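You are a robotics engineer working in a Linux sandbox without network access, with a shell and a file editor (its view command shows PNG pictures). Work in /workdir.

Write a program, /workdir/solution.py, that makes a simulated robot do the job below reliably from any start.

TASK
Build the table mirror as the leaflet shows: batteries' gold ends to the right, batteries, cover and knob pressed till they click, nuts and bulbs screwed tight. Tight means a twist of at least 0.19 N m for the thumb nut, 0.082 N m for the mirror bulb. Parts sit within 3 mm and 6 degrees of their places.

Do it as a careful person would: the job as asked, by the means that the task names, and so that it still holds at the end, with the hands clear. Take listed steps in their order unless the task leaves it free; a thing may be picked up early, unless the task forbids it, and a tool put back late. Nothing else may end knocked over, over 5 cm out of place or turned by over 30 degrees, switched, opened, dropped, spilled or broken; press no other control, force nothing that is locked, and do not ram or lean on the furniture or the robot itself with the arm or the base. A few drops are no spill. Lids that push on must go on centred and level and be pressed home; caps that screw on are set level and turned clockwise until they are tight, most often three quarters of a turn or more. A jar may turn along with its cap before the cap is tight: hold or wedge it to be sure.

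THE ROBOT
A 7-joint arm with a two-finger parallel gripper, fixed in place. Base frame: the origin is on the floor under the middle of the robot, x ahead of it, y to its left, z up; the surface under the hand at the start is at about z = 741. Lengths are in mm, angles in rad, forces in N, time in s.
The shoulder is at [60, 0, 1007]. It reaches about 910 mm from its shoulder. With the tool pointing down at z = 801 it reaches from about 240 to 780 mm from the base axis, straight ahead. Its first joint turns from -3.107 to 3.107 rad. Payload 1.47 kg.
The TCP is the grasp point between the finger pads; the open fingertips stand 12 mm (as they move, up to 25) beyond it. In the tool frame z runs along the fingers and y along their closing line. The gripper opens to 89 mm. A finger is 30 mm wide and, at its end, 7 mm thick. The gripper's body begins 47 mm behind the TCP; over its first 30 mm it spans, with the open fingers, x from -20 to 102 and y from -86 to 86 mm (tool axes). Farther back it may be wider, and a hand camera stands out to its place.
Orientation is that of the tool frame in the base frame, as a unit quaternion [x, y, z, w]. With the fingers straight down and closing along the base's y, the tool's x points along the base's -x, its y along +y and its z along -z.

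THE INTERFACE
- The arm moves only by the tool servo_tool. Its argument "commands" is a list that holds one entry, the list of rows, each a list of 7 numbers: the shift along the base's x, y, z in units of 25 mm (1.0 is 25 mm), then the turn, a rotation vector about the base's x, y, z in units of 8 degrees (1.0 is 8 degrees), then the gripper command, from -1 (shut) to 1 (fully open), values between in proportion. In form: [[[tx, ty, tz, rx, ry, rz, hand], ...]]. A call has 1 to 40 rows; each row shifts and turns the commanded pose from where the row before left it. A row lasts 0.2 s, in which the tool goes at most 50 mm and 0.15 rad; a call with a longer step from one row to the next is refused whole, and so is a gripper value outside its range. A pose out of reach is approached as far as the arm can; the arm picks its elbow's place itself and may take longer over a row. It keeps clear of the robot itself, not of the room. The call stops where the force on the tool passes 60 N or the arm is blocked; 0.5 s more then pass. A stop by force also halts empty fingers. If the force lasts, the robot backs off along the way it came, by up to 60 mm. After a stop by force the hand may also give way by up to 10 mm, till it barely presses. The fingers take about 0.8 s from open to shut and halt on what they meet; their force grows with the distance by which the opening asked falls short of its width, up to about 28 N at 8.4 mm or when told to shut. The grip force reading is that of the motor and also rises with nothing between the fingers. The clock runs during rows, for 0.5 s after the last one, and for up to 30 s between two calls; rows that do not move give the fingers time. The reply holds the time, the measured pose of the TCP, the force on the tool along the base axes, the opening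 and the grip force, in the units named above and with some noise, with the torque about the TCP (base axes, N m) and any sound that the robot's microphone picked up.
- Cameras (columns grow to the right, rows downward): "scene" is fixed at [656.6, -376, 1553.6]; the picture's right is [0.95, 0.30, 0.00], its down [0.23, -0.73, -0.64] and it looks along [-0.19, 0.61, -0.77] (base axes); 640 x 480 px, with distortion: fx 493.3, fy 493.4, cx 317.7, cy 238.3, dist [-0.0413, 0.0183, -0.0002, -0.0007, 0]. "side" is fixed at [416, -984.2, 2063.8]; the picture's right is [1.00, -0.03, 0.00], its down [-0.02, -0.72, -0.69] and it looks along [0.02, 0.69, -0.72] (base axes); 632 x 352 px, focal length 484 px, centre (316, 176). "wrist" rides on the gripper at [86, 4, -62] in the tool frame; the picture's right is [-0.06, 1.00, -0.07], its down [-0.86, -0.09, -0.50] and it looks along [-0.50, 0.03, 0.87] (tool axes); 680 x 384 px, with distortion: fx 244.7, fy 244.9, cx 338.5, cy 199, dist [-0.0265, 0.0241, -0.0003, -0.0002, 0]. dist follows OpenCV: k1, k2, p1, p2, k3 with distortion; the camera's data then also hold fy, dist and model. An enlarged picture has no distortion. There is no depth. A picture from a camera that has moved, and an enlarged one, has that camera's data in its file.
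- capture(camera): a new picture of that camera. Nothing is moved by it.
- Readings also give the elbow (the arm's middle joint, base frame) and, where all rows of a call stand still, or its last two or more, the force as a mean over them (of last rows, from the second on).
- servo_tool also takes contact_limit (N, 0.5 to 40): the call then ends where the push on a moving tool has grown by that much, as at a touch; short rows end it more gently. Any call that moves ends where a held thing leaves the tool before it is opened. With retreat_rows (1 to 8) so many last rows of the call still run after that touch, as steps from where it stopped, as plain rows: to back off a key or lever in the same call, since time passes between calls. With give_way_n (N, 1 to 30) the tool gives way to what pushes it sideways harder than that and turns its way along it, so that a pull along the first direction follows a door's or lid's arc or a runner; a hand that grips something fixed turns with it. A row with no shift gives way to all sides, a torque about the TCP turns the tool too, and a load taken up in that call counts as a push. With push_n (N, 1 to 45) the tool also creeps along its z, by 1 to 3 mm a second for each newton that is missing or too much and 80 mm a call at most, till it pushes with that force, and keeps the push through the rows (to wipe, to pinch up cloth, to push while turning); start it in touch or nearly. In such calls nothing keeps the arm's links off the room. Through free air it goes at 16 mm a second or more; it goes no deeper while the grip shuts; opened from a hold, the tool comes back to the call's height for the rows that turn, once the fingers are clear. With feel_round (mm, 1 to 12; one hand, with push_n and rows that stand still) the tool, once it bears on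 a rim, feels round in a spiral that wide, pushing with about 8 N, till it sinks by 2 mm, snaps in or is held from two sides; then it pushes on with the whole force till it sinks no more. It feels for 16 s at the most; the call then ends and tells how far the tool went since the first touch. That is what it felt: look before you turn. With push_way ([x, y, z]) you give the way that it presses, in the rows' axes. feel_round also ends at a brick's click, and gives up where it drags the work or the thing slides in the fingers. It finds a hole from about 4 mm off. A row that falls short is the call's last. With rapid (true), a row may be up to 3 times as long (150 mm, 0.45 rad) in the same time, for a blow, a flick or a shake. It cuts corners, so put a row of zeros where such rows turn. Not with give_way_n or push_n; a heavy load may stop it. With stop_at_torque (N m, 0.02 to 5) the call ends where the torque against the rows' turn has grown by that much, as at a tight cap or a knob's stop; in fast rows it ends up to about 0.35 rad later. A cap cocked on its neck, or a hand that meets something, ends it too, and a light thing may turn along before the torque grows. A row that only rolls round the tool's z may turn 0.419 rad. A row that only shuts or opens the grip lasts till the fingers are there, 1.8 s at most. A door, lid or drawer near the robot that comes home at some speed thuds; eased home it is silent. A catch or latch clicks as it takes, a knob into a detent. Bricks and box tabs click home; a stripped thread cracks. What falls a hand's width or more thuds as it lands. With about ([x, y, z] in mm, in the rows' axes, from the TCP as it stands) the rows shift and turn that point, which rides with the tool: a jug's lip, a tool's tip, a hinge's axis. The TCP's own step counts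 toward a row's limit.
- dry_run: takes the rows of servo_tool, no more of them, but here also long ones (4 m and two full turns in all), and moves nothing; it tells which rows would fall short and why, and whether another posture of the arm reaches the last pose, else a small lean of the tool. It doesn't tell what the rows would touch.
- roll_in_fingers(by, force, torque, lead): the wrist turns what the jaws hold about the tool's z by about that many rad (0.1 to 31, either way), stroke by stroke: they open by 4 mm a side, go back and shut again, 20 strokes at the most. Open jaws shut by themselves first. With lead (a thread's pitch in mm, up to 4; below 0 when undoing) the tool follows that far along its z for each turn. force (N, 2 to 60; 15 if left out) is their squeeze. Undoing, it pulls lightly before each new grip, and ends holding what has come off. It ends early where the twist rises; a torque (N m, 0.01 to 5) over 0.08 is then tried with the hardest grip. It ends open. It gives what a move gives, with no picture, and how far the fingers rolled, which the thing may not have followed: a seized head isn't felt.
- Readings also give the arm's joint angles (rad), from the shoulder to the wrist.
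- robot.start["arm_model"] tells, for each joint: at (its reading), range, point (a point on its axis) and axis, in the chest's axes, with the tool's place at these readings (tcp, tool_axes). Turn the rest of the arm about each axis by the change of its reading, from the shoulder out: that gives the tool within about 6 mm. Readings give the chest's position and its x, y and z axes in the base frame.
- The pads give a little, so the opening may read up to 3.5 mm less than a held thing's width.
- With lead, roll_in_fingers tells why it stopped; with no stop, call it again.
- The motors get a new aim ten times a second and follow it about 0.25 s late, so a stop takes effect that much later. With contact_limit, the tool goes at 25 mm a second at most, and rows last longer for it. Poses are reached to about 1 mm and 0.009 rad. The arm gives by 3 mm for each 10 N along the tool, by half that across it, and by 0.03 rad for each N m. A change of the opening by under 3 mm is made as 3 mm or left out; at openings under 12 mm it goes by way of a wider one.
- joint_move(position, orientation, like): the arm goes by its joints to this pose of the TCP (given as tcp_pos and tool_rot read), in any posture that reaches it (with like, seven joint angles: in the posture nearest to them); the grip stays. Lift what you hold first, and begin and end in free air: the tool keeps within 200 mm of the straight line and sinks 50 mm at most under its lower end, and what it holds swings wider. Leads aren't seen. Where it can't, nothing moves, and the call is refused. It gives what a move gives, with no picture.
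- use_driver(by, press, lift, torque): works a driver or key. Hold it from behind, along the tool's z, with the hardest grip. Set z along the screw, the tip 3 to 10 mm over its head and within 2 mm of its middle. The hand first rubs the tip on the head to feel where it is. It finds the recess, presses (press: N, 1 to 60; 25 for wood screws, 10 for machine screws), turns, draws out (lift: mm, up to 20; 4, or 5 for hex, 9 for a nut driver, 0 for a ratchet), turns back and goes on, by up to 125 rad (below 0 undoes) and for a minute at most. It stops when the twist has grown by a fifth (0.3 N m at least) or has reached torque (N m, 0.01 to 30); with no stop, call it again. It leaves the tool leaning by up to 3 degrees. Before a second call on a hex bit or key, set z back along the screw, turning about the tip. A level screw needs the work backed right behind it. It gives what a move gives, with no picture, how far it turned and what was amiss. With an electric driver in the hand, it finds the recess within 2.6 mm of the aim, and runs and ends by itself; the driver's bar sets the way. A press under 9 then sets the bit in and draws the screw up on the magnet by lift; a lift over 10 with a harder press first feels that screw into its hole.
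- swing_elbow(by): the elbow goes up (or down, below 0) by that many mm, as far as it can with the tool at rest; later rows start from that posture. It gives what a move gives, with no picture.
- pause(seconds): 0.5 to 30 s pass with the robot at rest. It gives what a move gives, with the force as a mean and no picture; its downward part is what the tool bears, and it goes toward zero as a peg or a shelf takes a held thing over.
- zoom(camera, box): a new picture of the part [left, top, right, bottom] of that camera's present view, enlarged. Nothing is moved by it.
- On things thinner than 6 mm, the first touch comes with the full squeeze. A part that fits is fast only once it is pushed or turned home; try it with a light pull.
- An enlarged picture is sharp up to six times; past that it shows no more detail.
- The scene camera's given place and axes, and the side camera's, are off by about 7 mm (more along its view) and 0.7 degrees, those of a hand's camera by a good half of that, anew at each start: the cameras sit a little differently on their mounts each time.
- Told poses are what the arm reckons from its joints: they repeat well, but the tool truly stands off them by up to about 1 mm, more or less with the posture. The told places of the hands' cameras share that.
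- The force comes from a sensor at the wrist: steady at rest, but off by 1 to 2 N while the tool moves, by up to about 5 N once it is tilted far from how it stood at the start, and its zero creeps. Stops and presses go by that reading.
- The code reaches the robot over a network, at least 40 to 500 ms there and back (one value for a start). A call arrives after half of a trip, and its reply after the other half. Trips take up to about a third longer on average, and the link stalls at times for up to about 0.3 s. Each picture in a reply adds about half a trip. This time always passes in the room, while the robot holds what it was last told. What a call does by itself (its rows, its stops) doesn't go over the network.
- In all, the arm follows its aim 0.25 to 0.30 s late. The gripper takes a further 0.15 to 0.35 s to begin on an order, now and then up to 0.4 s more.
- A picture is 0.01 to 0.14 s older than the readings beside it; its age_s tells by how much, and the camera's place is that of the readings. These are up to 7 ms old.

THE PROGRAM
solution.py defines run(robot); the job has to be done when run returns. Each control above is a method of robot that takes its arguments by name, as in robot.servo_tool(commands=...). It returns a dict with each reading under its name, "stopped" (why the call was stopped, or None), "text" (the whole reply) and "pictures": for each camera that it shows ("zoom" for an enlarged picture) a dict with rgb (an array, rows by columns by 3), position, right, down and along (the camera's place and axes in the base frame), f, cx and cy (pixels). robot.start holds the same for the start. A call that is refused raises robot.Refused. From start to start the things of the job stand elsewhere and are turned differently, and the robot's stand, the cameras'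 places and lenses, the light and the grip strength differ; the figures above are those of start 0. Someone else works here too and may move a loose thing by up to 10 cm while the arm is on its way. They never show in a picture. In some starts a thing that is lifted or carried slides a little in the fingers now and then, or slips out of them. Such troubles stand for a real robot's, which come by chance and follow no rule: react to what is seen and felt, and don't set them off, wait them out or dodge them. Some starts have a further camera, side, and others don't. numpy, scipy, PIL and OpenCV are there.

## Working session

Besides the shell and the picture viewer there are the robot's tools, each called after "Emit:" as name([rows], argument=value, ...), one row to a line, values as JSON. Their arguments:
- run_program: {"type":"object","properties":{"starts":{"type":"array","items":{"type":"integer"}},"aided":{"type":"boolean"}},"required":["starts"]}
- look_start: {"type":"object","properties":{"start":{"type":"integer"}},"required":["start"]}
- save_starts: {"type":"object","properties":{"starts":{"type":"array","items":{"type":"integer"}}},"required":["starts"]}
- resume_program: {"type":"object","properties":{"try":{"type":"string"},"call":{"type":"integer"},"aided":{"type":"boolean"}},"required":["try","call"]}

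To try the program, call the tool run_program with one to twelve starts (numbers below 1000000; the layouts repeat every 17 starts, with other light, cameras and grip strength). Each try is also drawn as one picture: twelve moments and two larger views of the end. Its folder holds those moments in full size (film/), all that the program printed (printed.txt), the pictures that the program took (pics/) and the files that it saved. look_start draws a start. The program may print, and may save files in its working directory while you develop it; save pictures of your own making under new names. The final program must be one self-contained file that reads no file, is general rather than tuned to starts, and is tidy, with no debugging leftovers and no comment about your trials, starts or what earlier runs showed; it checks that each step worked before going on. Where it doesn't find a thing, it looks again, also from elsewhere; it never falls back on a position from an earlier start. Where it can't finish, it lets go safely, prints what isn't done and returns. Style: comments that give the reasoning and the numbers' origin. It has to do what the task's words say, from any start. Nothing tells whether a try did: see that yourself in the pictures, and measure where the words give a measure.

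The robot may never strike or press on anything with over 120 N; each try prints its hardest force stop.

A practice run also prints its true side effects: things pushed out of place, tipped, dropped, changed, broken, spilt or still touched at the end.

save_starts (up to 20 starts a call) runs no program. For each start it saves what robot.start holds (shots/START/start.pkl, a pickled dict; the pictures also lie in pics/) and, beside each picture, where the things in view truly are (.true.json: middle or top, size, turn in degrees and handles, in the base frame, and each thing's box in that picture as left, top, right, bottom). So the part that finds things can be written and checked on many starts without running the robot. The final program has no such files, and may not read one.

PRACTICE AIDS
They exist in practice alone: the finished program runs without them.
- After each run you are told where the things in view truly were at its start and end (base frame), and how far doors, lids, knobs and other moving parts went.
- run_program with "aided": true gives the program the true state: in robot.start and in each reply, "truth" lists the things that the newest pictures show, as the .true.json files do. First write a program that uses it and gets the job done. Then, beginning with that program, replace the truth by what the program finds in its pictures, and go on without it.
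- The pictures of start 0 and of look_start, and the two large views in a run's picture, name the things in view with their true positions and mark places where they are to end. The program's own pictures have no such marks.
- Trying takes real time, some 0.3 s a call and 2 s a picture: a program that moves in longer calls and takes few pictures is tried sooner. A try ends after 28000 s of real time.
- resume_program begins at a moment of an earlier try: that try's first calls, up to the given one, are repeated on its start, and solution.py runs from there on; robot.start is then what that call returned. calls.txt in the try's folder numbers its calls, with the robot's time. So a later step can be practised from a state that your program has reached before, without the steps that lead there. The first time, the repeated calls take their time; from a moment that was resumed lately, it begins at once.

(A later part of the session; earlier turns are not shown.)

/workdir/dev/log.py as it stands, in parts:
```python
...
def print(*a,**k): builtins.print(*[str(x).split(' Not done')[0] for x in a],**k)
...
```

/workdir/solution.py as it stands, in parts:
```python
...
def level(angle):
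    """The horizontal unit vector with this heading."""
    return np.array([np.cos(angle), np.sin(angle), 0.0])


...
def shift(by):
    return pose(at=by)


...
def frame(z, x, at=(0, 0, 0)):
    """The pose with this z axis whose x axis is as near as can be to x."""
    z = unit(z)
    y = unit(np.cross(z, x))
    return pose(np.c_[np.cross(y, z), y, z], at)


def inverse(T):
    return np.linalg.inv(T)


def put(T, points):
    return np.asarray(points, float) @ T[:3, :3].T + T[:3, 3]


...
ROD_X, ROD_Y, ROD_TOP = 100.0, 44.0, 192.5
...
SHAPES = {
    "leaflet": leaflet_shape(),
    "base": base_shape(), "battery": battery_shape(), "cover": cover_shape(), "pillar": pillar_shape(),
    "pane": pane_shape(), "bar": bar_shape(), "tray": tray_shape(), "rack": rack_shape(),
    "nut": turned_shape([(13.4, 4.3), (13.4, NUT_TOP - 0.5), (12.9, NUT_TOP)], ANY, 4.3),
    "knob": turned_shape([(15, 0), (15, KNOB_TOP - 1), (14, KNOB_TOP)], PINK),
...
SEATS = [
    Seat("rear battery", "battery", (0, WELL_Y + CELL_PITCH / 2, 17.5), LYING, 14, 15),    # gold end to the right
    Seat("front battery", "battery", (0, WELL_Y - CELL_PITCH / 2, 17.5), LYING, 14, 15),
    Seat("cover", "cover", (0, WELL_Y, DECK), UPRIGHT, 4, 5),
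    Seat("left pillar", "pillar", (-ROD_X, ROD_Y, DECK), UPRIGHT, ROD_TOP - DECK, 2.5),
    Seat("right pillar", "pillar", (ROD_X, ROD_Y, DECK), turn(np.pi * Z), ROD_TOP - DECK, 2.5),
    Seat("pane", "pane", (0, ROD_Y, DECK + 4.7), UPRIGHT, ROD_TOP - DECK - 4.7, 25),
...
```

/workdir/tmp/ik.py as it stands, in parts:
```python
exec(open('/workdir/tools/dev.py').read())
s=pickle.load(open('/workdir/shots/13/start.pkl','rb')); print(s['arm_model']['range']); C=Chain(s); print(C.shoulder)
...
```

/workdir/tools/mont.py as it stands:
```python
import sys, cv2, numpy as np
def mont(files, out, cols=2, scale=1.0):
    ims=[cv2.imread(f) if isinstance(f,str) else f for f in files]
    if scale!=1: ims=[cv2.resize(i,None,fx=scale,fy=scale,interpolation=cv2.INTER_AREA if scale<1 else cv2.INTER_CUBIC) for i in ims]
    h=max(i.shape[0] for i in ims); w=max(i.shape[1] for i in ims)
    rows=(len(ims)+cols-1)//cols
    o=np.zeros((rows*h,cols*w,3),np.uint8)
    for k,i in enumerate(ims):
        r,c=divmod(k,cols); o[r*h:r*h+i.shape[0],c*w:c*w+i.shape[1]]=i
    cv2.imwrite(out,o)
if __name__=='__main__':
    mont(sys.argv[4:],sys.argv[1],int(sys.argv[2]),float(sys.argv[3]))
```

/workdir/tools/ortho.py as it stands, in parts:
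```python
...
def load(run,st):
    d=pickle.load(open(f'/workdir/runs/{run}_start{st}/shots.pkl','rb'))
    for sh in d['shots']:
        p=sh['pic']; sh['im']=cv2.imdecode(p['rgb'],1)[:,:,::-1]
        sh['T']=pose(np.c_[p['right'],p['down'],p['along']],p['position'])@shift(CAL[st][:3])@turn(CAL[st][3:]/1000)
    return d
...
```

Emit:
run_program(starts=[320,325,326,327,328,329,330,331,332,333,334,335])

```text
start 320: the program ran to its end; ended at 2077 s after 926 calls; force stops 0; side effects: none; picture: runs/027_start320/film.png
truly, at the start (base frame, mm): table mirror base middle [445.0, 454.0, 836.0], turned -19.0 degrees; grooved pillar middle [123.0, 646.0, 810.0], turned -46.0 degrees; grooved pillar middle [189.0, 534.0, 810.0], turned -63.0 degrees; mirror pane middle [231.0, 643.0, 807.0], turned 118.0 degrees; light bar middle [117.0, 578.0, 769.0], turned 122.0 degrees; brush cup middle [657.0, 83.0, 774.0], turned 22.0 degrees; battery middle [549.0, 202.0, 758.0], turned 141.0 degrees; battery middle [521.0, 169.0, 754.0], turned 72.0 degrees; battery cover middle [589.0, 118.0, 754.0], turned 57.0 degrees; thumb nut middle [565.0, 233.0, 754.0], turned -92.0 degrees; thumb nut middle [604.0, 207.0, 754.0], turned 101.0 degrees; mirror bulb middle [613.0, 281.0, 780.0], turned 160.0 degrees; mirror bulb middle [670.0, 235.0, 780.0], turned -177.0 degrees; mirror bulb middle [759.0, 162.0, 777.0], turned -84.0 degrees; dimmer knob middle [688.0, 139.0, 755.0], turned -40.0 degrees; mirror frame tray middle [161.0, 606.0, 755.0], turned -62.0 degrees
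truly, at the end (base frame, mm): table mirror base middle [446.0, 455.0, 836.0], turned -19.0 degrees; grooved pillar middle [550.0, 464.0, 836.0], turned 160.0 degrees; grooved pillar middle [370.0, 527.0, 836.0], turned -19.0 degrees; mirror pane middle [461.0, 495.0, 837.0], turned -19.0 degrees; light bar middle [460.0, 495.0, 913.0], turned -19.0 degrees; brush cup middle [358.0, 455.0, 799.0], turned -127.0 degrees; battery middle [442.0, 444.0, 761.0], turned -19.0 degrees; battery middle [433.0, 418.0, 761.0], turned -19.0 degrees; battery cover middle [437.0, 431.0, 780.0], turned 161.0 degrees; thumb nut middle [368.0, 527.0, 921.0], turned 66.0 degrees; thumb nut middle [551.0, 464.0, 921.0], turned -54.0 degrees; mirror bulb middle [412.0, 512.0, 945.0], turned 154.0 degrees; mirror bulb middle [460.0, 495.0, 945.0], turned -133.0 degrees; mirror bulb middle [508.0, 479.0, 945.0], turned -3.0 degrees; dimmer knob middle [514.0, 400.0, 781.0], turned -89.0 degrees; table mirror leaflet middle [738.0, 540.0, 875.0], turned -44.0 degrees
The table mirror is built. Twists borne, in N m: nut 0.28, nut 0.27, bulb 0.28, bulb 0.45, bulb 0.24.

start 325: the program ran to its end; ended at 1695 s after 909 calls; force stops 0; side effects: none; picture: runs/027_start325/film.png
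truly, at the start (base frame, mm): table mirror base middle [530.0, 241.0, 829.0], turned -53.0 degrees; grooved pillar middle [295.0, 495.0, 804.0], turned -55.0 degrees; grooved pillar middle [344.0, 395.0, 804.0], turned -41.0 degrees; mirror pane middle [384.0, 487.0, 800.0], turned 125.0 degrees; light bar middle [267.0, 418.0, 762.0], turned 115.0 degrees; brush cup middle [692.0, -158.0, 767.0], turned -74.0 degrees; battery middle [624.0, 8.0, 750.0], turned 121.0 degrees; battery middle [676.0, -10.0, 746.0], turned 142.0 degrees; battery cover middle [659.0, -87.0, 746.0], turned 77.0 degrees; thumb nut middle [646.0, 48.0, 746.0], turned 175.0 degrees; thumb nut middle [726.0, -66.0, 746.0], turned 155.0 degrees; mirror bulb middle [683.0, 18.0, 753.0], turned -103.0 degrees; mirror bulb middle [750.0, -2.0, 773.0], turned 30.0 degrees; mirror bulb middle [815.0, -103.0, 770.0], turned -24.0 degrees; dimmer knob middle [760.0, -95.0, 748.0], turned 9.0 degrees; bulb and battery tray middle [687.0, -40.0, 744.0], turned -59.0 degrees
truly, at the end (base frame, mm): table mirror base middle [530.0, 241.0, 829.0], turned -53.0 degrees; grooved pillar middle [623.0, 190.0, 829.0], turned 126.0 degrees; grooved pillar middle [508.0, 345.0, 829.0], turned -53.0 degrees; mirror pane middle [566.0, 266.0, 831.0], turned 126.0 degrees; light bar middle [565.0, 268.0, 908.0], turned 127.0 degrees; brush cup middle [457.0, 291.0, 792.0], turned 60.0 degrees; battery middle [521.0, 234.0, 753.0], turned -53.0 degrees; battery middle [499.0, 218.0, 753.0], turned -52.0 degrees; battery cover middle [510.0, 226.0, 772.0], turned 127.0 degrees; thumb nut middle [506.0, 346.0, 916.0], turned -9.0 degrees; thumb nut middle [624.0, 188.0, 916.0], turned -2.0 degrees; mirror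 bulb middle [596.0, 227.0, 941.0], turned 15.0 degrees; mirror bulb middle [535.0, 309.0, 941.0], turned 154.0 degrees; mirror bulb middle [565.0, 268.0, 941.0], turned 169.0 degrees; dimmer knob middle [557.0, 156.0, 774.0], turned -150.0 degrees; table mirror leaflet middle [888.0, 228.0, 867.0], turned -62.0 degrees
The table mirror is built. Twists borne, in N m: nut 0.36, nut 0.26, bulb 0.44, bulb 0.21, bulb 0.33.

start 326: the program ran to its end; ended at 1941 s after 924 calls; force stops 0; side effects: none; picture: runs/027_start326/film.png
truly, at the start (base frame, mm): table mirror base middle [424.0, -83.0, 841.0], turned -108.0 degrees; grooved pillar middle [504.0, 281.0, 815.0], turned -106.0 degrees; grooved pillar middle [448.0, 152.0, 815.0], turned -91.0 degrees; mirror pane middle [553.0, 183.0, 811.0], turned 74.0 degrees; light bar middle [395.0, 219.0, 771.0], turned 80.0 degrees; brush cup middle [259.0, -470.0, 776.0], turned 85.0 degrees; battery middle [311.0, -303.0, 755.0], turned -26.0 degrees; battery middle [267.0, -292.0, 759.0], turned 76.0 degrees; battery cover middle [260.0, -391.0, 755.0], turned 2.0 degrees; thumb nut middle [374.0, -277.0, 755.0], turned -118.0 degrees; thumb nut middle [369.0, -359.0, 755.0], turned 98.0 degrees; mirror bulb middle [417.0, -329.0, 782.0], turned 171.0 degrees; mirror bulb middle [399.0, -404.0, 782.0], turned -12.0 degrees; mirror bulb middle [380.0, -479.0, 782.0], turned 32.0 degrees; dimmer knob middle [332.0, -461.0, 756.0], turned 154.0 degrees; table mirror leaflet middle [637.0, -337.0, 875.0], turned -90.0 degrees
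truly, at the end (base frame, mm): table mirror base middle [429.0, -80.0, 841.0], turned -114.0 degrees; grooved pillar middle [430.0, -192.0, 841.0], turned 66.0 degrees; grooved pillar middle [513.0, -6.0, 841.0], turned -114.0 degrees; mirror pane middle [472.0, -98.0, 843.0], turned 66.0 degrees; light bar middle [471.0, -98.0, 924.0], turned 66.0 degrees; brush cup middle [437.0, 13.0, 803.0], turned -131.0 degrees; battery middle [392.0, -63.0, 762.0], turned -114.0 degrees; battery middle [418.0, -75.0, 763.0], turned -114.0 degrees; battery cover middle [405.0, -69.0, 782.0], turned 66.0 degrees; thumb nut middle [513.0, -4.0, 932.0], turned 158.0 degrees; thumb nut middle [429.0, -193.0, 932.0], turned 13.0 degrees; mirror bulb middle [493.0, -49.0, 958.0], turned 171.0 degrees; mirror bulb middle [471.0, -98.0, 958.0], turned -23.0 degrees; mirror bulb middle [449.0, -148.0, 958.0], turned 174.0 degrees; dimmer knob middle [365.0, -147.0, 783.0], turned -34.0 degrees; table mirror leaflet middle [637.0, -337.0, 875.0], turned -90.0 degrees
The table mirror is built. Twists borne, in N m: nut 0.28, nut 0.33, bulb 0.33, bulb 0.23, bulb 0.45.

start 327: the program ran to its end; ended at 1896 s after 1030 calls; force stops 0; side effects: none; picture: runs/027_start327/film.png
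truly, at the start (base frame, mm): table mirror base middle [453.0, 282.0, 837.0], turned -67.0 degrees; grooved pillar middle [203.0, 588.0, 809.0], turned -64.0 degrees; grooved pillar middle [291.0, 459.0, 809.0], turned -49.0 degrees; mirror pane middle [327.0, 575.0, 806.0], turned 125.0 degrees; light bar middle [198.0, 497.0, 763.0], turned 129.0 degrees; brush cup middle [612.0, -128.0, 769.0], turned -50.0 degrees; battery middle [544.0, 39.0, 751.0], turned -54.0 degrees; battery middle [647.0, 28.0, 747.0], turned -73.0 degrees; battery cover middle [551.0, -42.0, 747.0], turned 22.0 degrees; thumb nut middle [558.0, 103.0, 747.0], turned 154.0 degrees; thumb nut middle [685.0, -41.0, 747.0], turned 88.0 degrees; mirror bulb middle [598.0, 140.0, 772.0], turned -77.0 degrees; mirror bulb middle [733.0, 102.0, 748.0], turned 31.0 degrees; mirror bulb middle [741.0, -67.0, 754.0], turned 120.0 degrees; dimmer knob middle [663.0, -90.0, 748.0], turned -3.0 degrees; mirror frame tray middle [255.0, 525.0, 748.0], turned -55.0 degrees
truly, at the end (base frame, mm): table mirror base middle [456.0, 281.0, 837.0], turned -68.0 degrees; grooved pillar middle [538.0, 200.0, 837.0], turned 112.0 degrees; grooved pillar middle [460.0, 395.0, 837.0], turned -69.0 degrees; mirror pane middle [499.0, 297.0, 839.0], turned -68.0 degrees; light bar middle [500.0, 298.0, 922.0], turned 112.0 degrees; brush cup middle [392.0, 353.0, 797.0], turned 117.0 degrees; battery middle [444.0, 276.0, 754.0], turned -68.0 degrees; battery middle [416.0, 265.0, 754.0], turned -68.0 degrees; battery cover middle [430.0, 270.0, 775.0], turned 112.0 degrees; thumb nut middle [459.0, 398.0, 931.0], turned -143.0 degrees; thumb nut middle [539.0, 199.0, 931.0], turned -30.0 degrees; mirror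 bulb middle [479.0, 350.0, 958.0], turned -121.0 degrees; mirror bulb middle [500.0, 298.0, 958.0], turned 25.0 degrees; mirror bulb middle [521.0, 246.0, 958.0], turned 99.0 degrees; dimmer knob middle [460.0, 184.0, 777.0], turned 65.0 degrees; bulb and battery tray middle [618.0, -6.0, 745.0], turned -53.0 degrees
The table mirror is built. Twists borne, in N m: nut 0.28, nut 0.26, bulb 0.29, bulb 0.19, bulb 0.28.

start 328: the program ran to its end; ended at 2082 s after 1140 calls; force stops 0; side effects: none; picture: runs/027_start328/film.png
truly, at the start (base frame, mm): table mirror base middle [327.0, 448.0, 836.0], turned -19.0 degrees; grooved pillar middle [-16.0, 638.0, 810.0], turned -36.0 degrees; grooved pillar middle [73.0, 585.0, 810.0], turned -38.0 degrees; mirror pane middle [79.0, 682.0, 807.0], turned 146.0 degrees; light bar middle [-4.0, 559.0, 767.0], turned 155.0 degrees; brush cup middle [616.0, 141.0, 772.0], turned 13.0 degrees; battery middle [479.0, 243.0, 755.0], turned 152.0 degrees; battery middle [453.0, 195.0, 751.0], turned -133.0 degrees; battery cover middle [542.0, 177.0, 751.0], turned 25.0 degrees; thumb nut middle [625.0, 239.0, 751.0], turned -129.0 degrees; thumb nut middle [571.0, 249.0, 751.0], turned 36.0 degrees; mirror bulb middle [495.0, 360.0, 758.0], turned -31.0 degrees; mirror bulb middle [596.0, 301.0, 778.0], turned 162.0 degrees; mirror bulb middle [710.0, 274.0, 775.0], turned 104.0 degrees; dimmer knob middle [498.0, 297.0, 753.0], turned -65.0 degrees; bulb and battery tray middle [560.0, 234.0, 749.0], turned -28.0 degrees
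truly, at the end (base frame, mm): table mirror base middle [329.0, 451.0, 836.0], turned -19.0 degrees; grooved pillar middle [438.0, 461.0, 836.0], turned 162.0 degrees; grooved pillar middle [250.0, 526.0, 836.0], turned -20.0 degrees; mirror pane middle [343.0, 493.0, 838.0], turned -19.0 degrees; light bar middle [343.0, 493.0, 917.0], turned 161.0 degrees; brush cup middle [237.0, 450.0, 798.0], turned 165.0 degrees; battery middle [325.0, 440.0, 758.0], turned -18.0 degrees; battery middle [316.0, 413.0, 759.0], turned -19.0 degrees; battery cover middle [321.0, 426.0, 778.0], turned -19.0 degrees; thumb nut middle [440.0, 461.0, 926.0], turned 131.0 degrees; thumb nut middle [248.0, 527.0, 926.0], turned -32.0 degrees; mirror bulb middle [393.0, 476.0, 951.0], turned -159.0 degrees; mirror bulb middle [293.0, 510.0, 951.0], turned -132.0 degrees; mirror bulb middle [343.0, 493.0, 951.0], turned 176.0 degrees; dimmer knob middle [401.0, 395.0, 779.0], turned 132.0 degrees; table mirror leaflet middle [588.0, 539.0, 872.0], turned -39.0 degrees
The table mirror is built. Twists borne, in N m: nut 0.28, nut 0.26, bulb 0.33, bulb 0.30, bulb 0.24.

start 329: the program ran to its end; ended at 2949 s after 1691 calls; force stops 0; side effects: none; picture: runs/027_start329/film.png
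truly, at the start (base frame, mm): table mirror base middle [417.0, 290.0, 838.0], turned -43.0 degrees; grooved pillar middle [116.0, 506.0, 810.0], turned -35.0 degrees; grooved pillar middle [168.0, 412.0, 810.0], turned -55.0 degrees; mirror pane middle [195.0, 522.0, 807.0], turned 137.0 degrees; light bar middle [90.0, 401.0, 765.0], turned -50.0 degrees; brush cup middle [666.0, -34.0, 771.0], turned -60.0 degrees; battery middle [534.0, 141.0, 749.0], turned 47.0 degrees; battery middle [539.0, 72.0, 749.0], turned 68.0 degrees; battery cover middle [604.0, 32.0, 749.0], turned 149.0 degrees; thumb nut middle [581.0, 123.0, 749.0], turned 148.0 degrees; thumb nut middle [659.0, 128.0, 749.0], turned -68.0 degrees; mirror bulb middle [608.0, 220.0, 774.0], turned 137.0 degrees; mirror bulb middle [711.0, 84.0, 756.0], turned 48.0 degrees; mirror bulb middle [794.0, 139.0, 750.0], turned -140.0 degrees; dimmer knob middle [723.0, 11.0, 751.0], turned 87.0 degrees; mirror frame tray middle [135.0, 459.0, 751.0], turned -43.0 degrees
truly, at the end (base frame, mm): table mirror base middle [418.0, 296.0, 838.0], turned -44.0 degrees; grooved pillar middle [524.0, 257.0, 838.0], turned 134.0 degrees; grooved pillar middle [377.0, 401.0, 838.0], turned -44.0 degrees; mirror pane middle [450.0, 330.0, 840.0], turned 136.0 degrees; light bar middle [450.0, 329.0, 921.0], turned -44.0 degrees; brush cup middle [331.0, 336.0, 798.0], turned 68.0 degrees; battery middle [409.0, 287.0, 756.0], turned -43.0 degrees; battery middle [388.0, 266.0, 756.0], turned -43.0 degrees; battery cover middle [399.0, 276.0, 777.0], turned 136.0 degrees; thumb nut middle [375.0, 403.0, 930.0], turned 132.0 degrees; thumb nut middle [526.0, 255.0, 930.0], turned -48.0 degrees; mirror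 bulb middle [411.0, 368.0, 957.0], turned -138.0 degrees; mirror bulb middle [450.0, 329.0, 957.0], turned -177.0 degrees; mirror bulb middle [490.0, 291.0, 957.0], turned 145.0 degrees; dimmer knob middle [460.0, 211.0, 778.0], turned -97.0 degrees
The table mirror is built. Twists borne, in N m: nut 0.26, nut 0.27, bulb 0.27, bulb 0.41, bulb 0.29.

start 330: the program ran to its end; ended at 1986 s after 941 calls; force stops 0; side effects: none; picture: runs/027_start330/film.png
truly, at the start (base frame, mm): table mirror base middle [441.0, 287.0, 839.0], turned -126.0 degrees; grooved pillar middle [106.0, 571.0, 812.0], turned -30.0 degrees; grooved pillar middle [231.0, 507.0, 812.0], turned -46.0 degrees; mirror pane middle [207.0, 597.0, 809.0], turned 139.0 degrees; light bar middle [104.0, 493.0, 769.0], turned -39.0 degrees; brush cup middle [687.0, 28.0, 774.0], turned -116.0 degrees; battery middle [503.0, 165.0, 753.0], turned 37.0 degrees; battery middle [618.0, -16.0, 753.0], turned -140.0 degrees; battery cover middle [556.0, 34.0, 753.0], turned -120.0 degrees; thumb nut middle [566.0, 163.0, 753.0], turned 21.0 degrees; thumb nut middle [578.0, 94.0, 753.0], turned 74.0 degrees; mirror bulb middle [629.0, 56.0, 759.0], turned -75.0 degrees; mirror bulb middle [648.0, 134.0, 780.0], turned -145.0 degrees; mirror bulb middle [713.0, 108.0, 777.0], turned -36.0 degrees; dimmer knob middle [634.0, 21.0, 755.0], turned -62.0 degrees; mirror frame tray middle [152.0, 534.0, 754.0], turned -41.0 degrees
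truly, at the end (base frame, mm): table mirror base middle [441.0, 287.0, 839.0], turned -126.0 degrees; grooved pillar middle [419.0, 179.0, 839.0], turned 55.0 degrees; grooved pillar middle [537.0, 342.0, 839.0], turned -126.0 degrees; mirror pane middle [478.0, 261.0, 841.0], turned 54.0 degrees; light bar middle [479.0, 260.0, 920.0], turned -126.0 degrees; brush cup middle [468.0, 375.0, 800.0], turned -44.0 degrees; battery middle [431.0, 294.0, 760.0], turned -126.0 degrees; battery middle [408.0, 311.0, 761.0], turned -126.0 degrees; battery cover middle [420.0, 302.0, 780.0], turned -126.0 degrees; thumb nut middle [538.0, 343.0, 929.0], turned 31.0 degrees; thumb nut middle [418.0, 178.0, 929.0], turned -108.0 degrees; mirror bulb middle [448.0, 217.0, 954.0], turned 5.0 degrees; mirror bulb middle [510.0, 304.0, 954.0], turned -155.0 degrees; mirror bulb middle [479.0, 260.0, 954.0], turned -38.0 degrees; dimmer knob middle [366.0, 234.0, 781.0], turned -11.0 degrees
The table mirror is built. Twists borne, in N m: nut 0.28, nut 0.31, bulb 0.35, bulb 0.15, bulb 0.25.

start 331: the program ran to its end; ended at 1916 s after 990 calls; force stops 0; side effects: none; picture: runs/027_start331/film.png
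truly, at the start (base frame, mm): table mirror base middle [405.0, 416.0, 843.0], turned -24.0 degrees; grooved pillar middle [125.0, 609.0, 818.0], turned -56.0 degrees; grooved pillar middle [184.0, 560.0, 818.0], turned -29.0 degrees; mirror pane middle [193.0, 637.0, 814.0], turned 149.0 degrees; light bar middle [123.0, 521.0, 776.0], turned 144.0 degrees; brush cup middle [641.0, 83.0, 781.0], turned 42.0 degrees; battery middle [583.0, 241.0, 761.0], turned 59.0 degrees; battery middle [640.0, 257.0, 761.0], turned -169.0 degrees; battery cover middle [610.0, 155.0, 761.0], turned -152.0 degrees; thumb nut middle [626.0, 311.0, 761.0], turned 23.0 degrees; thumb nut middle [666.0, 201.0, 761.0], turned 96.0 degrees; mirror bulb middle [651.0, 398.0, 763.0], turned -34.0 degrees; mirror bulb middle [733.0, 347.0, 762.0], turned -154.0 degrees; mirror bulb middle [777.0, 138.0, 769.0], turned -114.0 degrees; dimmer knob middle [727.0, 126.0, 762.0], turned -93.0 degrees; mirror frame tray middle [152.0, 568.0, 762.0], turned -31.0 degrees
truly, at the end (base frame, mm): table mirror base middle [407.0, 422.0, 843.0], turned -23.0 degrees; grooved pillar middle [512.0, 423.0, 843.0], turned 156.0 degrees; grooved pillar middle [336.0, 499.0, 843.0], turned -24.0 degrees; mirror pane middle [425.0, 461.0, 845.0], turned 157.0 degrees; light bar middle [424.0, 461.0, 920.0], turned 156.0 degrees; brush cup middle [318.0, 428.0, 806.0], turned -173.0 degrees; battery middle [402.0, 411.0, 768.0], turned -23.0 degrees; battery middle [391.0, 386.0, 768.0], turned -22.0 degrees; battery cover middle [397.0, 398.0, 787.0], turned -23.0 degrees; thumb nut middle [334.0, 500.0, 929.0], turned 5.0 degrees; thumb nut middle [514.0, 422.0, 929.0], turned 91.0 degrees; mirror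 bulb middle [378.0, 482.0, 953.0], turned 104.0 degrees; mirror bulb middle [424.0, 461.0, 953.0], turned 149.0 degrees; mirror bulb middle [471.0, 441.0, 953.0], turned 95.0 degrees; dimmer knob middle [471.0, 362.0, 788.0], turned 97.0 degrees; table mirror leaflet middle [708.0, 520.0, 882.0], turned -37.0 degrees
The table mirror is built. Twists borne, in N m: nut 0.27, nut 0.26, bulb 0.33, bulb 0.31, bulb 0.36.

start 332: the program ran to its end; ended at 1877 s after 1102 calls; force stops 0; side effects: none; picture: runs/027_start332/film.png
truly, at the start (base frame, mm): table mirror base middle [483.0, -35.0, 843.0], turned -101.0 degrees; grooved pillar middle [426.0, 320.0, 816.0], turned -84.0 degrees; grooved pillar middle [409.0, 202.0, 816.0], turned -85.0 degrees; mirror pane middle [491.0, 279.0, 813.0], turned 99.0 degrees; light bar middle [350.0, 252.0, 772.0], turned 99.0 degrees; brush cup middle [362.0, -432.0, 778.0], turned 28.0 degrees; battery middle [420.0, -267.0, 756.0], turned 12.0 degrees; battery middle [374.0, -264.0, 760.0], turned 87.0 degrees; battery cover middle [395.0, -352.0, 756.0], turned 130.0 degrees; thumb nut middle [459.0, -235.0, 756.0], turned 46.0 degrees; thumb nut middle [460.0, -436.0, 756.0], turned -176.0 degrees; mirror bulb middle [528.0, -272.0, 784.0], turned -72.0 degrees; mirror bulb middle [525.0, -349.0, 784.0], turned 100.0 degrees; mirror bulb middle [521.0, -427.0, 784.0], turned -125.0 degrees; dimmer knob middle [453.0, -317.0, 758.0], turned 165.0 degrees; mirror frame tray middle [407.0, 266.0, 758.0], turned -81.0 degrees
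truly, at the end (base frame, mm): table mirror base middle [487.0, -22.0, 843.0], turned -98.0 degrees; grooved pillar middle [518.0, -128.0, 843.0], turned 82.0 degrees; grooved pillar middle [545.0, 72.0, 843.0], turned -98.0 degrees; mirror pane middle [531.0, -29.0, 845.0], turned 82.0 degrees; light bar middle [532.0, -28.0, 926.0], turned 82.0 degrees; brush cup middle [468.0, 69.0, 805.0], turned 168.0 degrees; battery middle [474.0, -20.0, 765.0], turned -98.0 degrees; battery middle [446.0, -16.0, 765.0], turned -98.0 degrees; battery cover middle [460.0, -18.0, 784.0], turned 83.0 degrees; thumb nut middle [546.0, 74.0, 934.0], turned -25.0 degrees; thumb nut middle [518.0, -131.0, 934.0], turned 125.0 degrees; mirror bulb middle [540.0, 26.0, 960.0], turned -104.0 degrees; mirror bulb middle [532.0, -28.0, 960.0], turned 71.0 degrees; mirror bulb middle [525.0, -81.0, 960.0], turned -158.0 degrees; dimmer knob middle [444.0, -105.0, 785.0], turned -90.0 degrees; table mirror leaflet middle [764.0, -197.0, 877.0], turned -101.0 degrees
The table mirror is built. Twists borne, in N m: nut 0.27, nut 0.30, bulb 0.46, bulb 0.24, bulb 0.23.

start 333: the program ran to its end; ended at 1830 s after 888 calls; force stops 0; side effects: none; picture: runs/027_start333/film.png
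truly, at the start (base frame, mm): table mirror base middle [500.0, -73.0, 824.0], turned -103.0 degrees; grooved pillar middle [425.0, 293.0, 799.0], turned -83.0 degrees; grooved pillar middle [407.0, 209.0, 799.0], turned -91.0 degrees; mirror pane middle [486.0, 261.0, 796.0], turned 93.0 degrees; light bar middle [355.0, 250.0, 757.0], turned 84.0 degrees; brush cup middle [375.0, -474.0, 762.0], turned -104.0 degrees; battery middle [390.0, -296.0, 742.0], turned -7.0 degrees; battery middle [337.0, -300.0, 746.0], turned 95.0 degrees; battery cover middle [361.0, -381.0, 742.0], turned 167.0 degrees; thumb nut middle [419.0, -267.0, 742.0], turned -160.0 degrees; thumb nut middle [442.0, -356.0, 742.0], turned 80.0 degrees; mirror bulb middle [483.0, -287.0, 768.0], turned -131.0 degrees; mirror bulb middle [526.0, -360.0, 776.0], turned -97.0 degrees; mirror bulb middle [535.0, -460.0, 776.0], turned -112.0 degrees; dimmer knob middle [433.0, -449.0, 744.0], turned -84.0 degrees; bulb and battery tray middle [417.0, -367.0, 740.0], turned -85.0 degrees
truly, at the end (base frame, mm): table mirror base middle [501.0, -72.0, 824.0], turned -103.0 degrees; grooved pillar middle [521.0, -175.0, 824.0], turned 76.0 degrees; grooved pillar middle [563.0, 11.0, 824.0], turned -103.0 degrees; mirror pane middle [542.0, -82.0, 826.0], turned 77.0 degrees; light bar middle [543.0, -82.0, 902.0], turned 77.0 degrees; brush cup middle [491.0, 15.0, 788.0], turned 18.0 degrees; battery middle [489.0, -70.0, 749.0], turned -103.0 degrees; battery middle [463.0, -64.0, 749.0], turned -103.0 degrees; battery cover middle [476.0, -67.0, 768.0], turned -103.0 degrees; thumb nut middle [564.0, 13.0, 910.0], turned -29.0 degrees; thumb nut middle [521.0, -177.0, 910.0], turned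 -148.0 degrees; mirror bulb middle [554.0, -33.0, 934.0], turned 70.0 degrees; mirror bulb middle [543.0, -82.0, 934.0], turned 100.0 degrees; mirror bulb middle [532.0, -131.0, 934.0], turned 87.0 degrees; dimmer knob middle [454.0, -147.0, 769.0], turned 49.0 degrees; bulb and battery tray middle [417.0, -367.0, 740.0], turned -85.0 degrees
The table mirror is built. Twists borne, in N m: nut 0.26, nut 0.29, bulb 0.42, bulb 0.21, bulb 0.15.

start 334: the program ran to its end; ended at 1732 s after 928 calls; force stops 0; side effects: none; picture: runs/027_start334/film.png
truly, at the start (base frame, mm): table mirror base middle [494.0, 230.0, 847.0], turned -52.0 degrees; grooved pillar middle [234.0, 475.0, 820.0], turned -54.0 degrees; grooved pillar middle [276.0, 377.0, 820.0], turned -71.0 degrees; mirror pane middle [305.0, 467.0, 817.0], turned 121.0 degrees; light bar middle [199.0, 396.0, 778.0], turned 109.0 degrees; brush cup middle [641.0, -175.0, 783.0], turned 25.0 degrees; battery middle [563.0, -26.0, 762.0], turned -133.0 degrees; battery middle [673.0, -83.0, 762.0], turned 131.0 degrees; battery cover middle [585.0, -110.0, 762.0], turned 43.0 degrees; thumb nut middle [726.0, -129.0, 762.0], turned 23.0 degrees; thumb nut middle [651.0, -14.0, 762.0], turned -143.0 degrees; mirror bulb middle [670.0, 137.0, 763.0], turned 51.0 degrees; mirror bulb middle [693.0, -9.0, 789.0], turned 65.0 degrees; mirror bulb middle [767.0, -103.0, 786.0], turned -43.0 degrees; dimmer knob middle [575.0, 39.0, 763.0], turned -71.0 degrees; bulb and battery tray middle [637.0, -60.0, 760.0], turned -47.0 degrees
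truly, at the end (base frame, mm): table mirror base middle [495.0, 230.0, 847.0], turned -52.0 degrees; grooved pillar middle [591.0, 180.0, 847.0], turned 128.0 degrees; grooved pillar middle [469.0, 336.0, 847.0], turned -52.0 degrees; mirror pane middle [530.0, 257.0, 849.0], turned -52.0 degrees; light bar middle [530.0, 258.0, 927.0], turned 128.0 degrees; brush cup middle [418.0, 279.0, 809.0], turned 180.0 degrees; battery middle [485.0, 222.0, 769.0], turned -52.0 degrees; battery middle [463.0, 205.0, 769.0], turned -53.0 degrees; battery cover middle [474.0, 214.0, 788.0], turned 128.0 degrees; thumb nut middle [592.0, 177.0, 936.0], turned 151.0 degrees; thumb nut middle [468.0, 337.0, 936.0], turned 77.0 degrees; mirror bulb middle [562.0, 217.0, 961.0], turned 137.0 degrees; mirror bulb middle [498.0, 299.0, 961.0], turned -171.0 degrees; mirror bulb middle [530.0, 258.0, 961.0], turned 86.0 degrees; dimmer knob middle [524.0, 143.0, 790.0], turned -152.0 degrees; table mirror leaflet middle [844.0, 248.0, 882.0], turned -60.0 degrees
The table mirror is built. Twists borne, in N m: nut 0.28, nut 0.29, bulb 0.36, bulb 0.27, bulb 0.26.

start 335: the program ran to its end; ended at 1763 s after 1006 calls; force stops 0; side effects: none; picture: runs/027_start335/film.png
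truly, at the start (base frame, mm): table mirror base middle [470.0, 221.0, 834.0], turned -82.0 degrees; grooved pillar middle [261.0, 502.0, 809.0], turned -72.0 degrees; grooved pillar middle [320.0, 402.0, 809.0], turned -55.0 degrees; mirror pane middle [326.0, 496.0, 806.0], turned 124.0 degrees; light bar middle [207.0, 417.0, 768.0], turned 124.0 degrees; brush cup middle [634.0, -131.0, 773.0], turned 43.0 degrees; battery middle [567.0, 3.0, 757.0], turned 118.0 degrees; battery middle [528.0, -17.0, 757.0], turned 118.0 degrees; battery cover middle [581.0, -82.0, 753.0], turned -72.0 degrees; thumb nut middle [677.0, -66.0, 753.0], turned -155.0 degrees; thumb nut middle [633.0, -47.0, 753.0], turned 71.0 degrees; mirror bulb middle [634.0, 97.0, 770.0], turned 32.0 degrees; mirror bulb middle [703.0, 43.0, 787.0], turned 152.0 degrees; mirror bulb middle [725.0, -78.0, 779.0], turned -33.0 degrees; dimmer knob middle [619.0, 25.0, 754.0], turned -178.0 degrees
truly, at the end (base frame, mm): table mirror base middle [470.0, 221.0, 834.0], turned -82.0 degrees; grooved pillar middle [526.0, 133.0, 834.0], turned 97.0 degrees; grooved pillar middle [498.0, 321.0, 834.0], turned -82.0 degrees; mirror pane middle [512.0, 227.0, 836.0], turned 99.0 degrees; light bar middle [513.0, 227.0, 912.0], turned 98.0 degrees; brush cup middle [429.0, 298.0, 798.0], turned -170.0 degrees; battery middle [459.0, 219.0, 760.0], turned -82.0 degrees; battery middle [432.0, 215.0, 760.0], turned -82.0 degrees; battery cover middle [445.0, 217.0, 778.0], turned -81.0 degrees; thumb nut middle [526.0, 131.0, 920.0], turned 21.0 degrees; thumb nut middle [498.0, 323.0, 920.0], turned -73.0 degrees; mirror bulb middle [520.0, 177.0, 944.0], turned 40.0 degrees; mirror bulb middle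 [506.0, 277.0, 944.0], turned -133.0 degrees; mirror bulb middle [513.0, 227.0, 944.0], turned 31.0 degrees; dimmer knob middle [453.0, 135.0, 780.0], turned -72.0 degrees
The table mirror is built. Twists borne, in N m: nut 0.26, nut 0.30, bulb 0.15, bulb 0.27, bulb 0.24.
```

```bash
cd /workdir && cp -r src tmp/src_027 && cp solution.py tmp/solution_027.py && cat > tmp/end027.txt <<'E'
320 445 454 -19|446 455 836 -19|550 464 836 160|370 527 836 -19|461 495 837 -19|460 495 913 -19|358 455 799|442 444 761 -19|433 418 761 -19|437 431 780 161|368 527 921|551 464 921|412 512 945|460 495 945|508 479 945|514 400 781
325 530 241 -53|530 241 829 -53|623 190 829 126|508 345 829 -53|566 266 831 126|565 268 908 127|457 291 792|521 234 753 -53|499 218 753 -52|510 226 772 127|506 346 916|624 188 916|596 227 941|535 309 941|565 268 941|557 156 774
326 424 -83 -108|429 -80 841 -114|430 -192 841 66|513 -6 841 -114|472 -98 843 66|471 -98 924 66|437 13 803|392 -63 762 -114|418 -75 763 -114|405 -69 782 66|513 -4 932|429 -193 932|493 -49 958|471 -98 958|449 -148 958|365 -147 783
327 453 282 -67|456 281 837 -68|538 200 837 112|460 395 837 -69|499 297 839 -68|500 298 922 112|392 353 797|444 276 754 -68|416 265 754 -68|430 270 775 112|459 398 931|539 199 931|479 350 958|500 298 958|521 246 958|460 184 777
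328 327 448 -19|329 451 836 -19|438 461 836 162|250 526 836 -20|343 493 838 -19|343 493 917 161|237 450 798|325 440 758 -18|316 413 759 -19|321 426 778 -19|440 461 926|248 527 926|393 476 951|293 510 951|343 493 951|401 395 779
329 417 290 -43|418 296 838 -44|524 257 838 134|377 401 838 -44|450 330 840 136|450 329 921 -44|331 336 798|409 287 756 -43|388 266 756 -43|399 276 777 136|375 403 930|526 255 930|411 368 957|450 329 957|490 291 957|460 211 778
330 441 287 -126|441 287 839 -126|419 179 839 55|537 342 839 -126|478 261 841 54|479 260 920 -126|468 375 800|431 294 760 -126|408 311 761 -126|420 302 780 -126|538 343 929|418 178 929|448 217 954|510 304 954|479 260 954|366 234 781
331 405 416 -24|407 422 843 -23|512 423 843 156|336 499 843 -24|425 461 845 157|424 461 920 156|318 428 806|402 411 768 -23|391 386 768 -22|397 398 787 -23|334 500 929|514 422 929|378 482 953|424 461 953|471 441 953|471 362 788
332 483 -35 -101|487 -22 843 -98|518 -128 843 82|545 72 843 -98|531 -29 845 82|532 -28 926 82|468 69 805|474 -20 765 -98|446 -16 765 -98|460 -18 784 83|546 74 934|518 -131 934|540 26 960|532 -28 960|525 -81 960|444 -105 785
333 500 -73 -103|501 -72 824 -103|521 -175 824 76|563 11 824 -103|542 -82 826 77|543 -82 902 77|491 15 788|489 -70 749 -103|463 -64 749 -103|476 -67 768 -103|564 13 910|521 -177 910|554 -33 934|543 -82 934|532 -131 934|454 -147 769
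334 494 230 -52|495 230 847 -52|591 180 847 128|469 336 847 -52|530 257 849 -52|530 258 927 128|418 279 809|485 222 769 -52|463 205 769 -53|474 214 788 128|592 177 936|468 337 936|562 217 961|498 299 961|530 258 961|524 143 790
335 470 221 -82|470 221 834 -82|526 133 834 97|498 321 834 -82|512 227 836 99|513 227 912 98|429 298 798|459 219 760 -82|432 215 760 -82|445 217 778 -81|526 131 920|498 323 920|520 177 944|506 277 944|513 227 944|453 135 780
E
cat > tools/endcheck.py <<'E'
"""endcheck.py file: true end places against the seats (the size factor is the one free number)"""
exec(open('/workdir/tools/dev.py').read())
K='pillar pillar pane bar cup battery battery cover nut nut bulb bulb bulb knob'.split()
for l in open(sys.argv[1]):
    head,base,*P=[np.array(p.split(),float) for p in l.split('|')]
    T=frame(Z,level(np.radians(base[3])),base[:3]); Q=put(inverse(T),[p[:3] for p in P])
    want=[(s,put(shift(s.at)@s.axes,SHAPES[s.kind].middle)-ROD_TOP/2*Z) for s in SEATS]
    M=[min((w for w in want if w[0].kind==k),key=lambda w:np.linalg.norm(w[1]-q)) for k,q in zip(K,Q)]
    assert len({m[0].name for m in M})==14
    W=np.array([m[1] for m in M]); s=(W*Q).sum()/(W*W).sum(); d=np.linalg.norm(Q-s*W,axis=1)
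    ang=[]
    for (seat,_),p in zip(M,P):
        if len(p)==4:
            a=p[3]-base[3]-180*(seat.name=='right pillar'); per=360 if seat.kind in('pillar','battery') else 180
            ang.append(abs((a+per/2)%per-per/2))
    print(int(head[0]),'size %.3f'%s,'worst %.1f mm (%s)'%(d.max(),M[d.argmax()][0].name),'worst height %.1f'%abs((Q-s*W)[:,2]).max(),'worst turn %d'%max(ang),'| base moved %.0f mm %d deg'%(np.hypot(*(base[:2]-head[1:3])),abs(base[3]-head[3])))
E
python3 tools/endcheck.py tmp/end027.txt; ls runs/027_start329/film; python3 -c "
import cv2;print(cv2.imread('runs/027_start329/film.png').shape)"
```

```text
320 size 0.967 worst 1.4 mm (cup) worst height 1.2 worst turn 1 | base moved 1 mm 0 deg
325 size 0.986 worst 1.9 mm (front battery) worst height 1.7 worst turn 1 | base moved 0 mm 0 deg
326 size 1.032 worst 3.3 mm (rear battery) worst height 3.3 worst turn 0 | base moved 6 mm 6 deg
327 size 1.068 worst 1.8 mm (right pillar) worst height 1.1 worst turn 1 | base moved 3 mm 1 deg
328 size 1.013 worst 2.8 mm (front battery) worst height 2.8 worst turn 1 | base moved 4 mm 0 deg
329 size 1.051 worst 1.3 mm (right nut) worst height 0.8 worst turn 2 | base moved 6 mm 1 deg
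330 size 1.021 worst 2.4 mm (front battery) worst height 2.4 worst turn 1 | base moved 0 mm 0 deg
331 size 0.974 worst 1.9 mm (front battery) worst height 1.7 worst turn 1 | base moved 6 mm 1 deg
332 size 1.029 worst 3.2 mm (rear battery) worst height 3.1 worst turn 1 | base moved 14 mm 3 deg
333 size 0.971 worst 1.7 mm (rear battery) worst height 1.5 worst turn 1 | base moved 1 mm 0 deg
334 size 1.009 worst 1.6 mm (rear battery) worst height 1.4 worst turn 1 | base moved 1 mm 0 deg
335 size 0.969 worst 2.4 mm (front battery) worst height 2.3 worst turn 1 | base moved 0 mm 0 deg
00_0s.png
01_51s.png
02_161s.png
03_261s.png
04_421s.png
05_706s.png
06_974s.png
07_1270s.png
08_1570s.png
09_1953s.png
10_2414s.png
11_2949s.png
(1000, 1280, 3)
```

View /workdir/runs/027_start329/film.png

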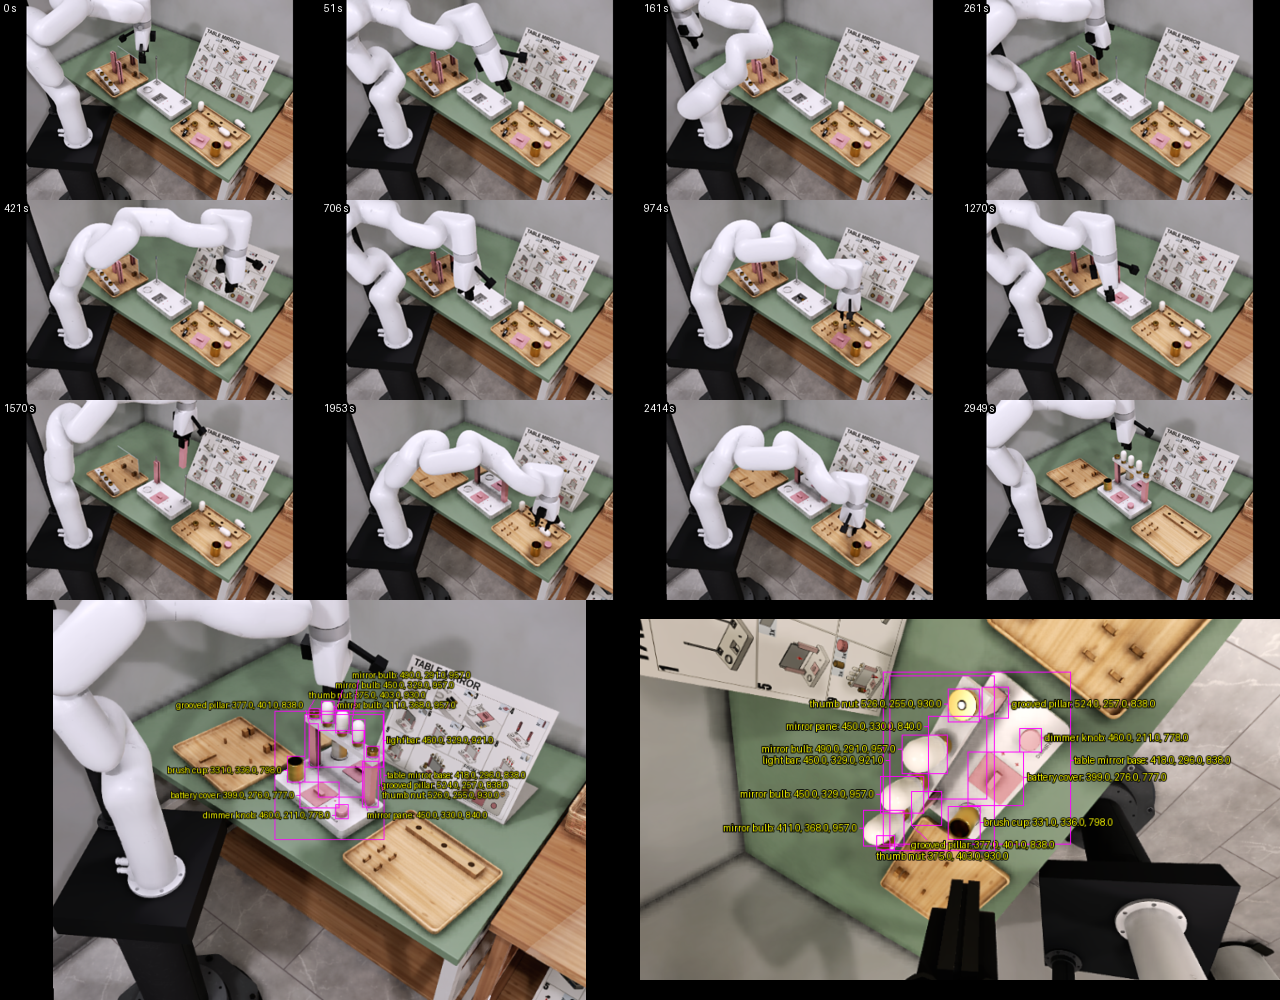

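```bash
cd /workdir && ls shots/0/pics; python3 -c "
import json,glob
d=json.load(open(glob.glob('shots/0/pics/*scene*.true.json')[0]))
print(type(d)); 
for t in (d if isinstance(d,list) else d.get('things',d)): print(t)
" | cut -c1-330 | head -12
cat > tmp/bz.py <<'E'
import glob,pickle,numpy as np
for f in sorted(glob.glob('/workdir/runs/0[12]*/rec.pkl')):
    h=open(f,'rb'); out=[]; last=None
    while True:
        try: r=pickle.load(h)
        except Exception: break
        if r[0]!='truth': continue
        b=[t for t in r[3] if t['name'].endswith('base')]
        if not b: continue
        b=b[0]; s=b['size'][0]/260
        z=sorted(round((t['centre'][2]-b['foot_top_z'][0])/s,1) for t in r[3] if t['name']=='battery' and np.hypot(*(np.array(t['centre'])-b['centre'])[:2])<50 and t['centre'][2]-b['foot_top_z'][0]<26)
        if z and z!=last: out.append(z); last=z
    if out: print(f.split('/')[3],'s %.3f'%s,out[-3:])
E
timeout 500 python3 tmp/bz.py
```

```text
000_scene.json
000_scene.png
000_scene.true.json
000_side.json
000_side.png
000_side.true.json
000_wrist.json
000_wrist.png
000_wrist.true.json
<class 'dict'>
{'name': 'table mirror base', 'centre': [430.0, 304.0, 832.0], 'size': [246.0, 132.0, 181.0], 'yaw': -53.0, 'tilt': 0, 'foot_top_z': [741.0, 922.0], 'box': [267, 144, 360, 275]}
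{'name': 'grooved pillar', 'centre': [130.0, 511.0, 807.0], 'size': [25.0, 19.0, 123.0], 'yaw': -56.0, 'tilt': 0, 'foot_top_z': [746.0, 869.0], 'box': [213, 95, 226, 121]}
{'name': 'grooved pillar', 'centre': [181.0, 430.0, 807.0], 'size': [25.0, 19.0, 123.0], 'yaw': -34.0, 'tilt': 0, 'foot_top_z': [746.0, 869.0], 'box': [217, 118, 236, 167]}
{'name': 'mirror pane', 'centre': [206.0, 534.0, 804.0], 'size': [173.0, 4.0, 117.0], 'yaw': 133.0, 'tilt': 0, 'foot_top_z': [746.0, 863.0], 'box': [239, 82, 269, 160]}
{'name': 'light bar', 'centre': [109.0, 436.0, 767.0], 'size': [223.0, 30.0, 27.0], 'yaw': 125.0, 'tilt': 0, 'foot_top_z': [753.0, 781.0], 'box': [191, 121, 218, 186]}
{'name': 'brush cup', 'centre': [643.0, -75.0, 772.0], 'size': [38.0, 38.0, 52.0], 'yaw': 48.0, 'tilt': 0, 'foot_top_z': [746.0, 798.0], 'box': [351, 397, 378, 432]}
{'name': 'battery', 'centre': [539.0, 30.0, 756.0], 'size': [46.0, 13.0, 13.0], 'yaw': 138.0, 'tilt': 9, 'foot_top_z': [748.0, 764.0], 'box': [312, 332, 331, 357]}
{'name': 'battery', 'centre': [506.0, -11.0, 752.0], 'size': [46.0, 13.0, 13.0], 'yaw': 51.0, 'tilt': 9, 'foot_top_z': [745.0, 760.0], 'box': [283, 351, 309, 370]}
{'name': 'battery cover', 'centre': [576.0, -31.0, 752.0], 'size': [60.0, 68.0, 13.0], 'yaw': -140.0, 'tilt': 0, 'foot_top_z': [746.0, 759.0], 'box': [308, 361, 355, 408]}
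{'name': 'thumb nut', 'centre': [558.0, 81.0, 752.0], 'size': [26.0, 26.0, 13.0], 'yaw': 104.0, 'tilt': 0, 'foot_top_z': [746.0, 759.0], 'box': [333, 317, 347, 331]}
{'name': 'thumb nut', 'centre': [600.0, 47.0, 752.0], 'size': [26.0, 26.0, 13.0], 'yaw': -142.0, 'tilt': 0, 'foot_top_z': [746.0, 759.0], 'box': [349, 338, 364, 354]}
013_start10 s 0.973 [[18.5, 19.5], [20.6, 21.6], [18.5, 19.5]]
013_start14 s 0.973 [[22.6]]
013_start3 s 1.035 [[19.3, 19.3], [20.3, 20.3], [19.3, 19.3]]
013_start9 s 1.035 [[19.3, 20.3], [21.3, 21.3], [19.3, 20.3]]
014_start0 s 0.946 [[19.0]]
014_start1 s 1.081 [[18.5], [18.5, 18.5]]
014_start11 s 1.012 [[18.8], [18.8, 18.8]]
014_start12 s 0.969 [[22.7, 24.8], [24.8], [19.6, 19.6]]
014_start15 s 0.938 [[19.2], [19.2, 19.2]]
014_start16 s 0.992 [[19.1], [19.1, 19.1]]
014_start2 s 0.985 [[18.3, 19.3], [19.3, 20.3], [19.3, 19.3]]
014_start4 s 1.069 [[18.7], [18.7, 20.6], [18.7, 19.6]]
014_start5 s 1.015 [[19.7], [18.7]]
014_start6 s 1.054 [[19.9, 19.9], [19.0, 19.9], [19.0, 19.0]]
014_start7 s 1.023 [[18.6], [18.6, 18.6]]
014_start8 s 0.977 [[19.4], [19.4, 19.4]]
016_start34 s 0.946 [[19.0], [19.0, 19.0]]
016_start38 s 1.069 [[18.7], [18.7, 18.7]]
016_start39 s 1.015 [[18.7], [18.7, 18.7]]
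016_start40 s 1.054 [[19.0], [19.0, 19.0]]
016_start41 s 1.023 [[19.5], [19.5, 19.5]]
016_start42 s 0.977 [[19.4], [19.4, 20.5], [19.4, 19.4]]
016_start45 s 1.012 [[18.8], [18.8, 18.8]]
016_start47 s 1.050 [[20.0], [19.0, 20.0]]
018_start35 s 1.081 [[18.5], [18.5, 18.5]]
019_start118 s 0.992 [[19.1], [19.1, 19.1]]
019_start53 s 0.985 [[18.3], [19.3, 19.3]]
019_start55 s 1.069 [[19.6], [18.7, 19.6]]
019_start57 s 1.054 [[19.0], [19.0, 19.0]]
019_start58 s 1.023 [[18.6], [18.6, 20.5], [18.6, 19.5]]
019_start59 s 0.977 [[19.4], [19.4, 19.4]]
019_start60 s 1.035 [[19.3], [19.3, 19.3]]
019_start62 s 1.012 [[18.8], [18.8, 18.8]]
019_start63 s 0.969 [[19.6], [19.6, 19.6]]
019_start64 s 1.050 [[19.0], [19.0, 19.0]]
019_start66 s 0.938 [[19.2], [19.2, 20.2], [19.2, 19.2]]
020_start62 s 1.012 [[18.8, 18.8]]
022_start64 s 1.050 [[20.0], [19.0, 20.0]]
022_start68 s 0.946 [[19.0], [19.0, 20.1], [19.0, 19.0]]
022_start69 s 1.081 [[18.5], [18.5, 18.5]]
022_start70 s 0.985 [[18.3], [19.3, 19.3]]
022_start71 s 1.035 [[19.3], [19.3, 19.3]]
022_start72 s 1.069 [[18.7], [18.7, 18.7]]
022_start73 s 1.015 [[18.7], [18.7, 18.7]]
022_start75 s 1.023 [[18.6], [18.6, 18.6]]
022_start78 s 0.973 [[18.5], [18.5, 18.5]]
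022_start79 s 1.012 [[19.8], [18.8, 19.8]]
022_start82 s 0.973 [[19.5], [19.5, 19.5]]
024_start135 s 0.992 [[20.2], [20.2, 20.2]]
024_start74 s 1.054 [[19.0], [19.0, 19.0]]
024_start76 s 0.977 [[20.5], [19.4, 20.5]]
024_start77 s 1.035 [[20.3], [19.3, 20.3]]
024_start80 s 0.969 [[20.6], [19.6, 20.6]]
024_start81 s 1.050 [[19.0], [19.0, 19.0]]
024_start83 s 0.938 [[19.2], [19.2, 19.2]]
024_start89 s 1.069 [[18.7], [18.7, 18.7]]
024_start90 s 1.015 [[18.7], [18.7, 19.7]]
024_start92 s 1.023 [[20.5], [19.5, 20.5], [19.5, 19.5]]
024_start99 s 0.973 [[19.5], [19.5, 19.5]]
```

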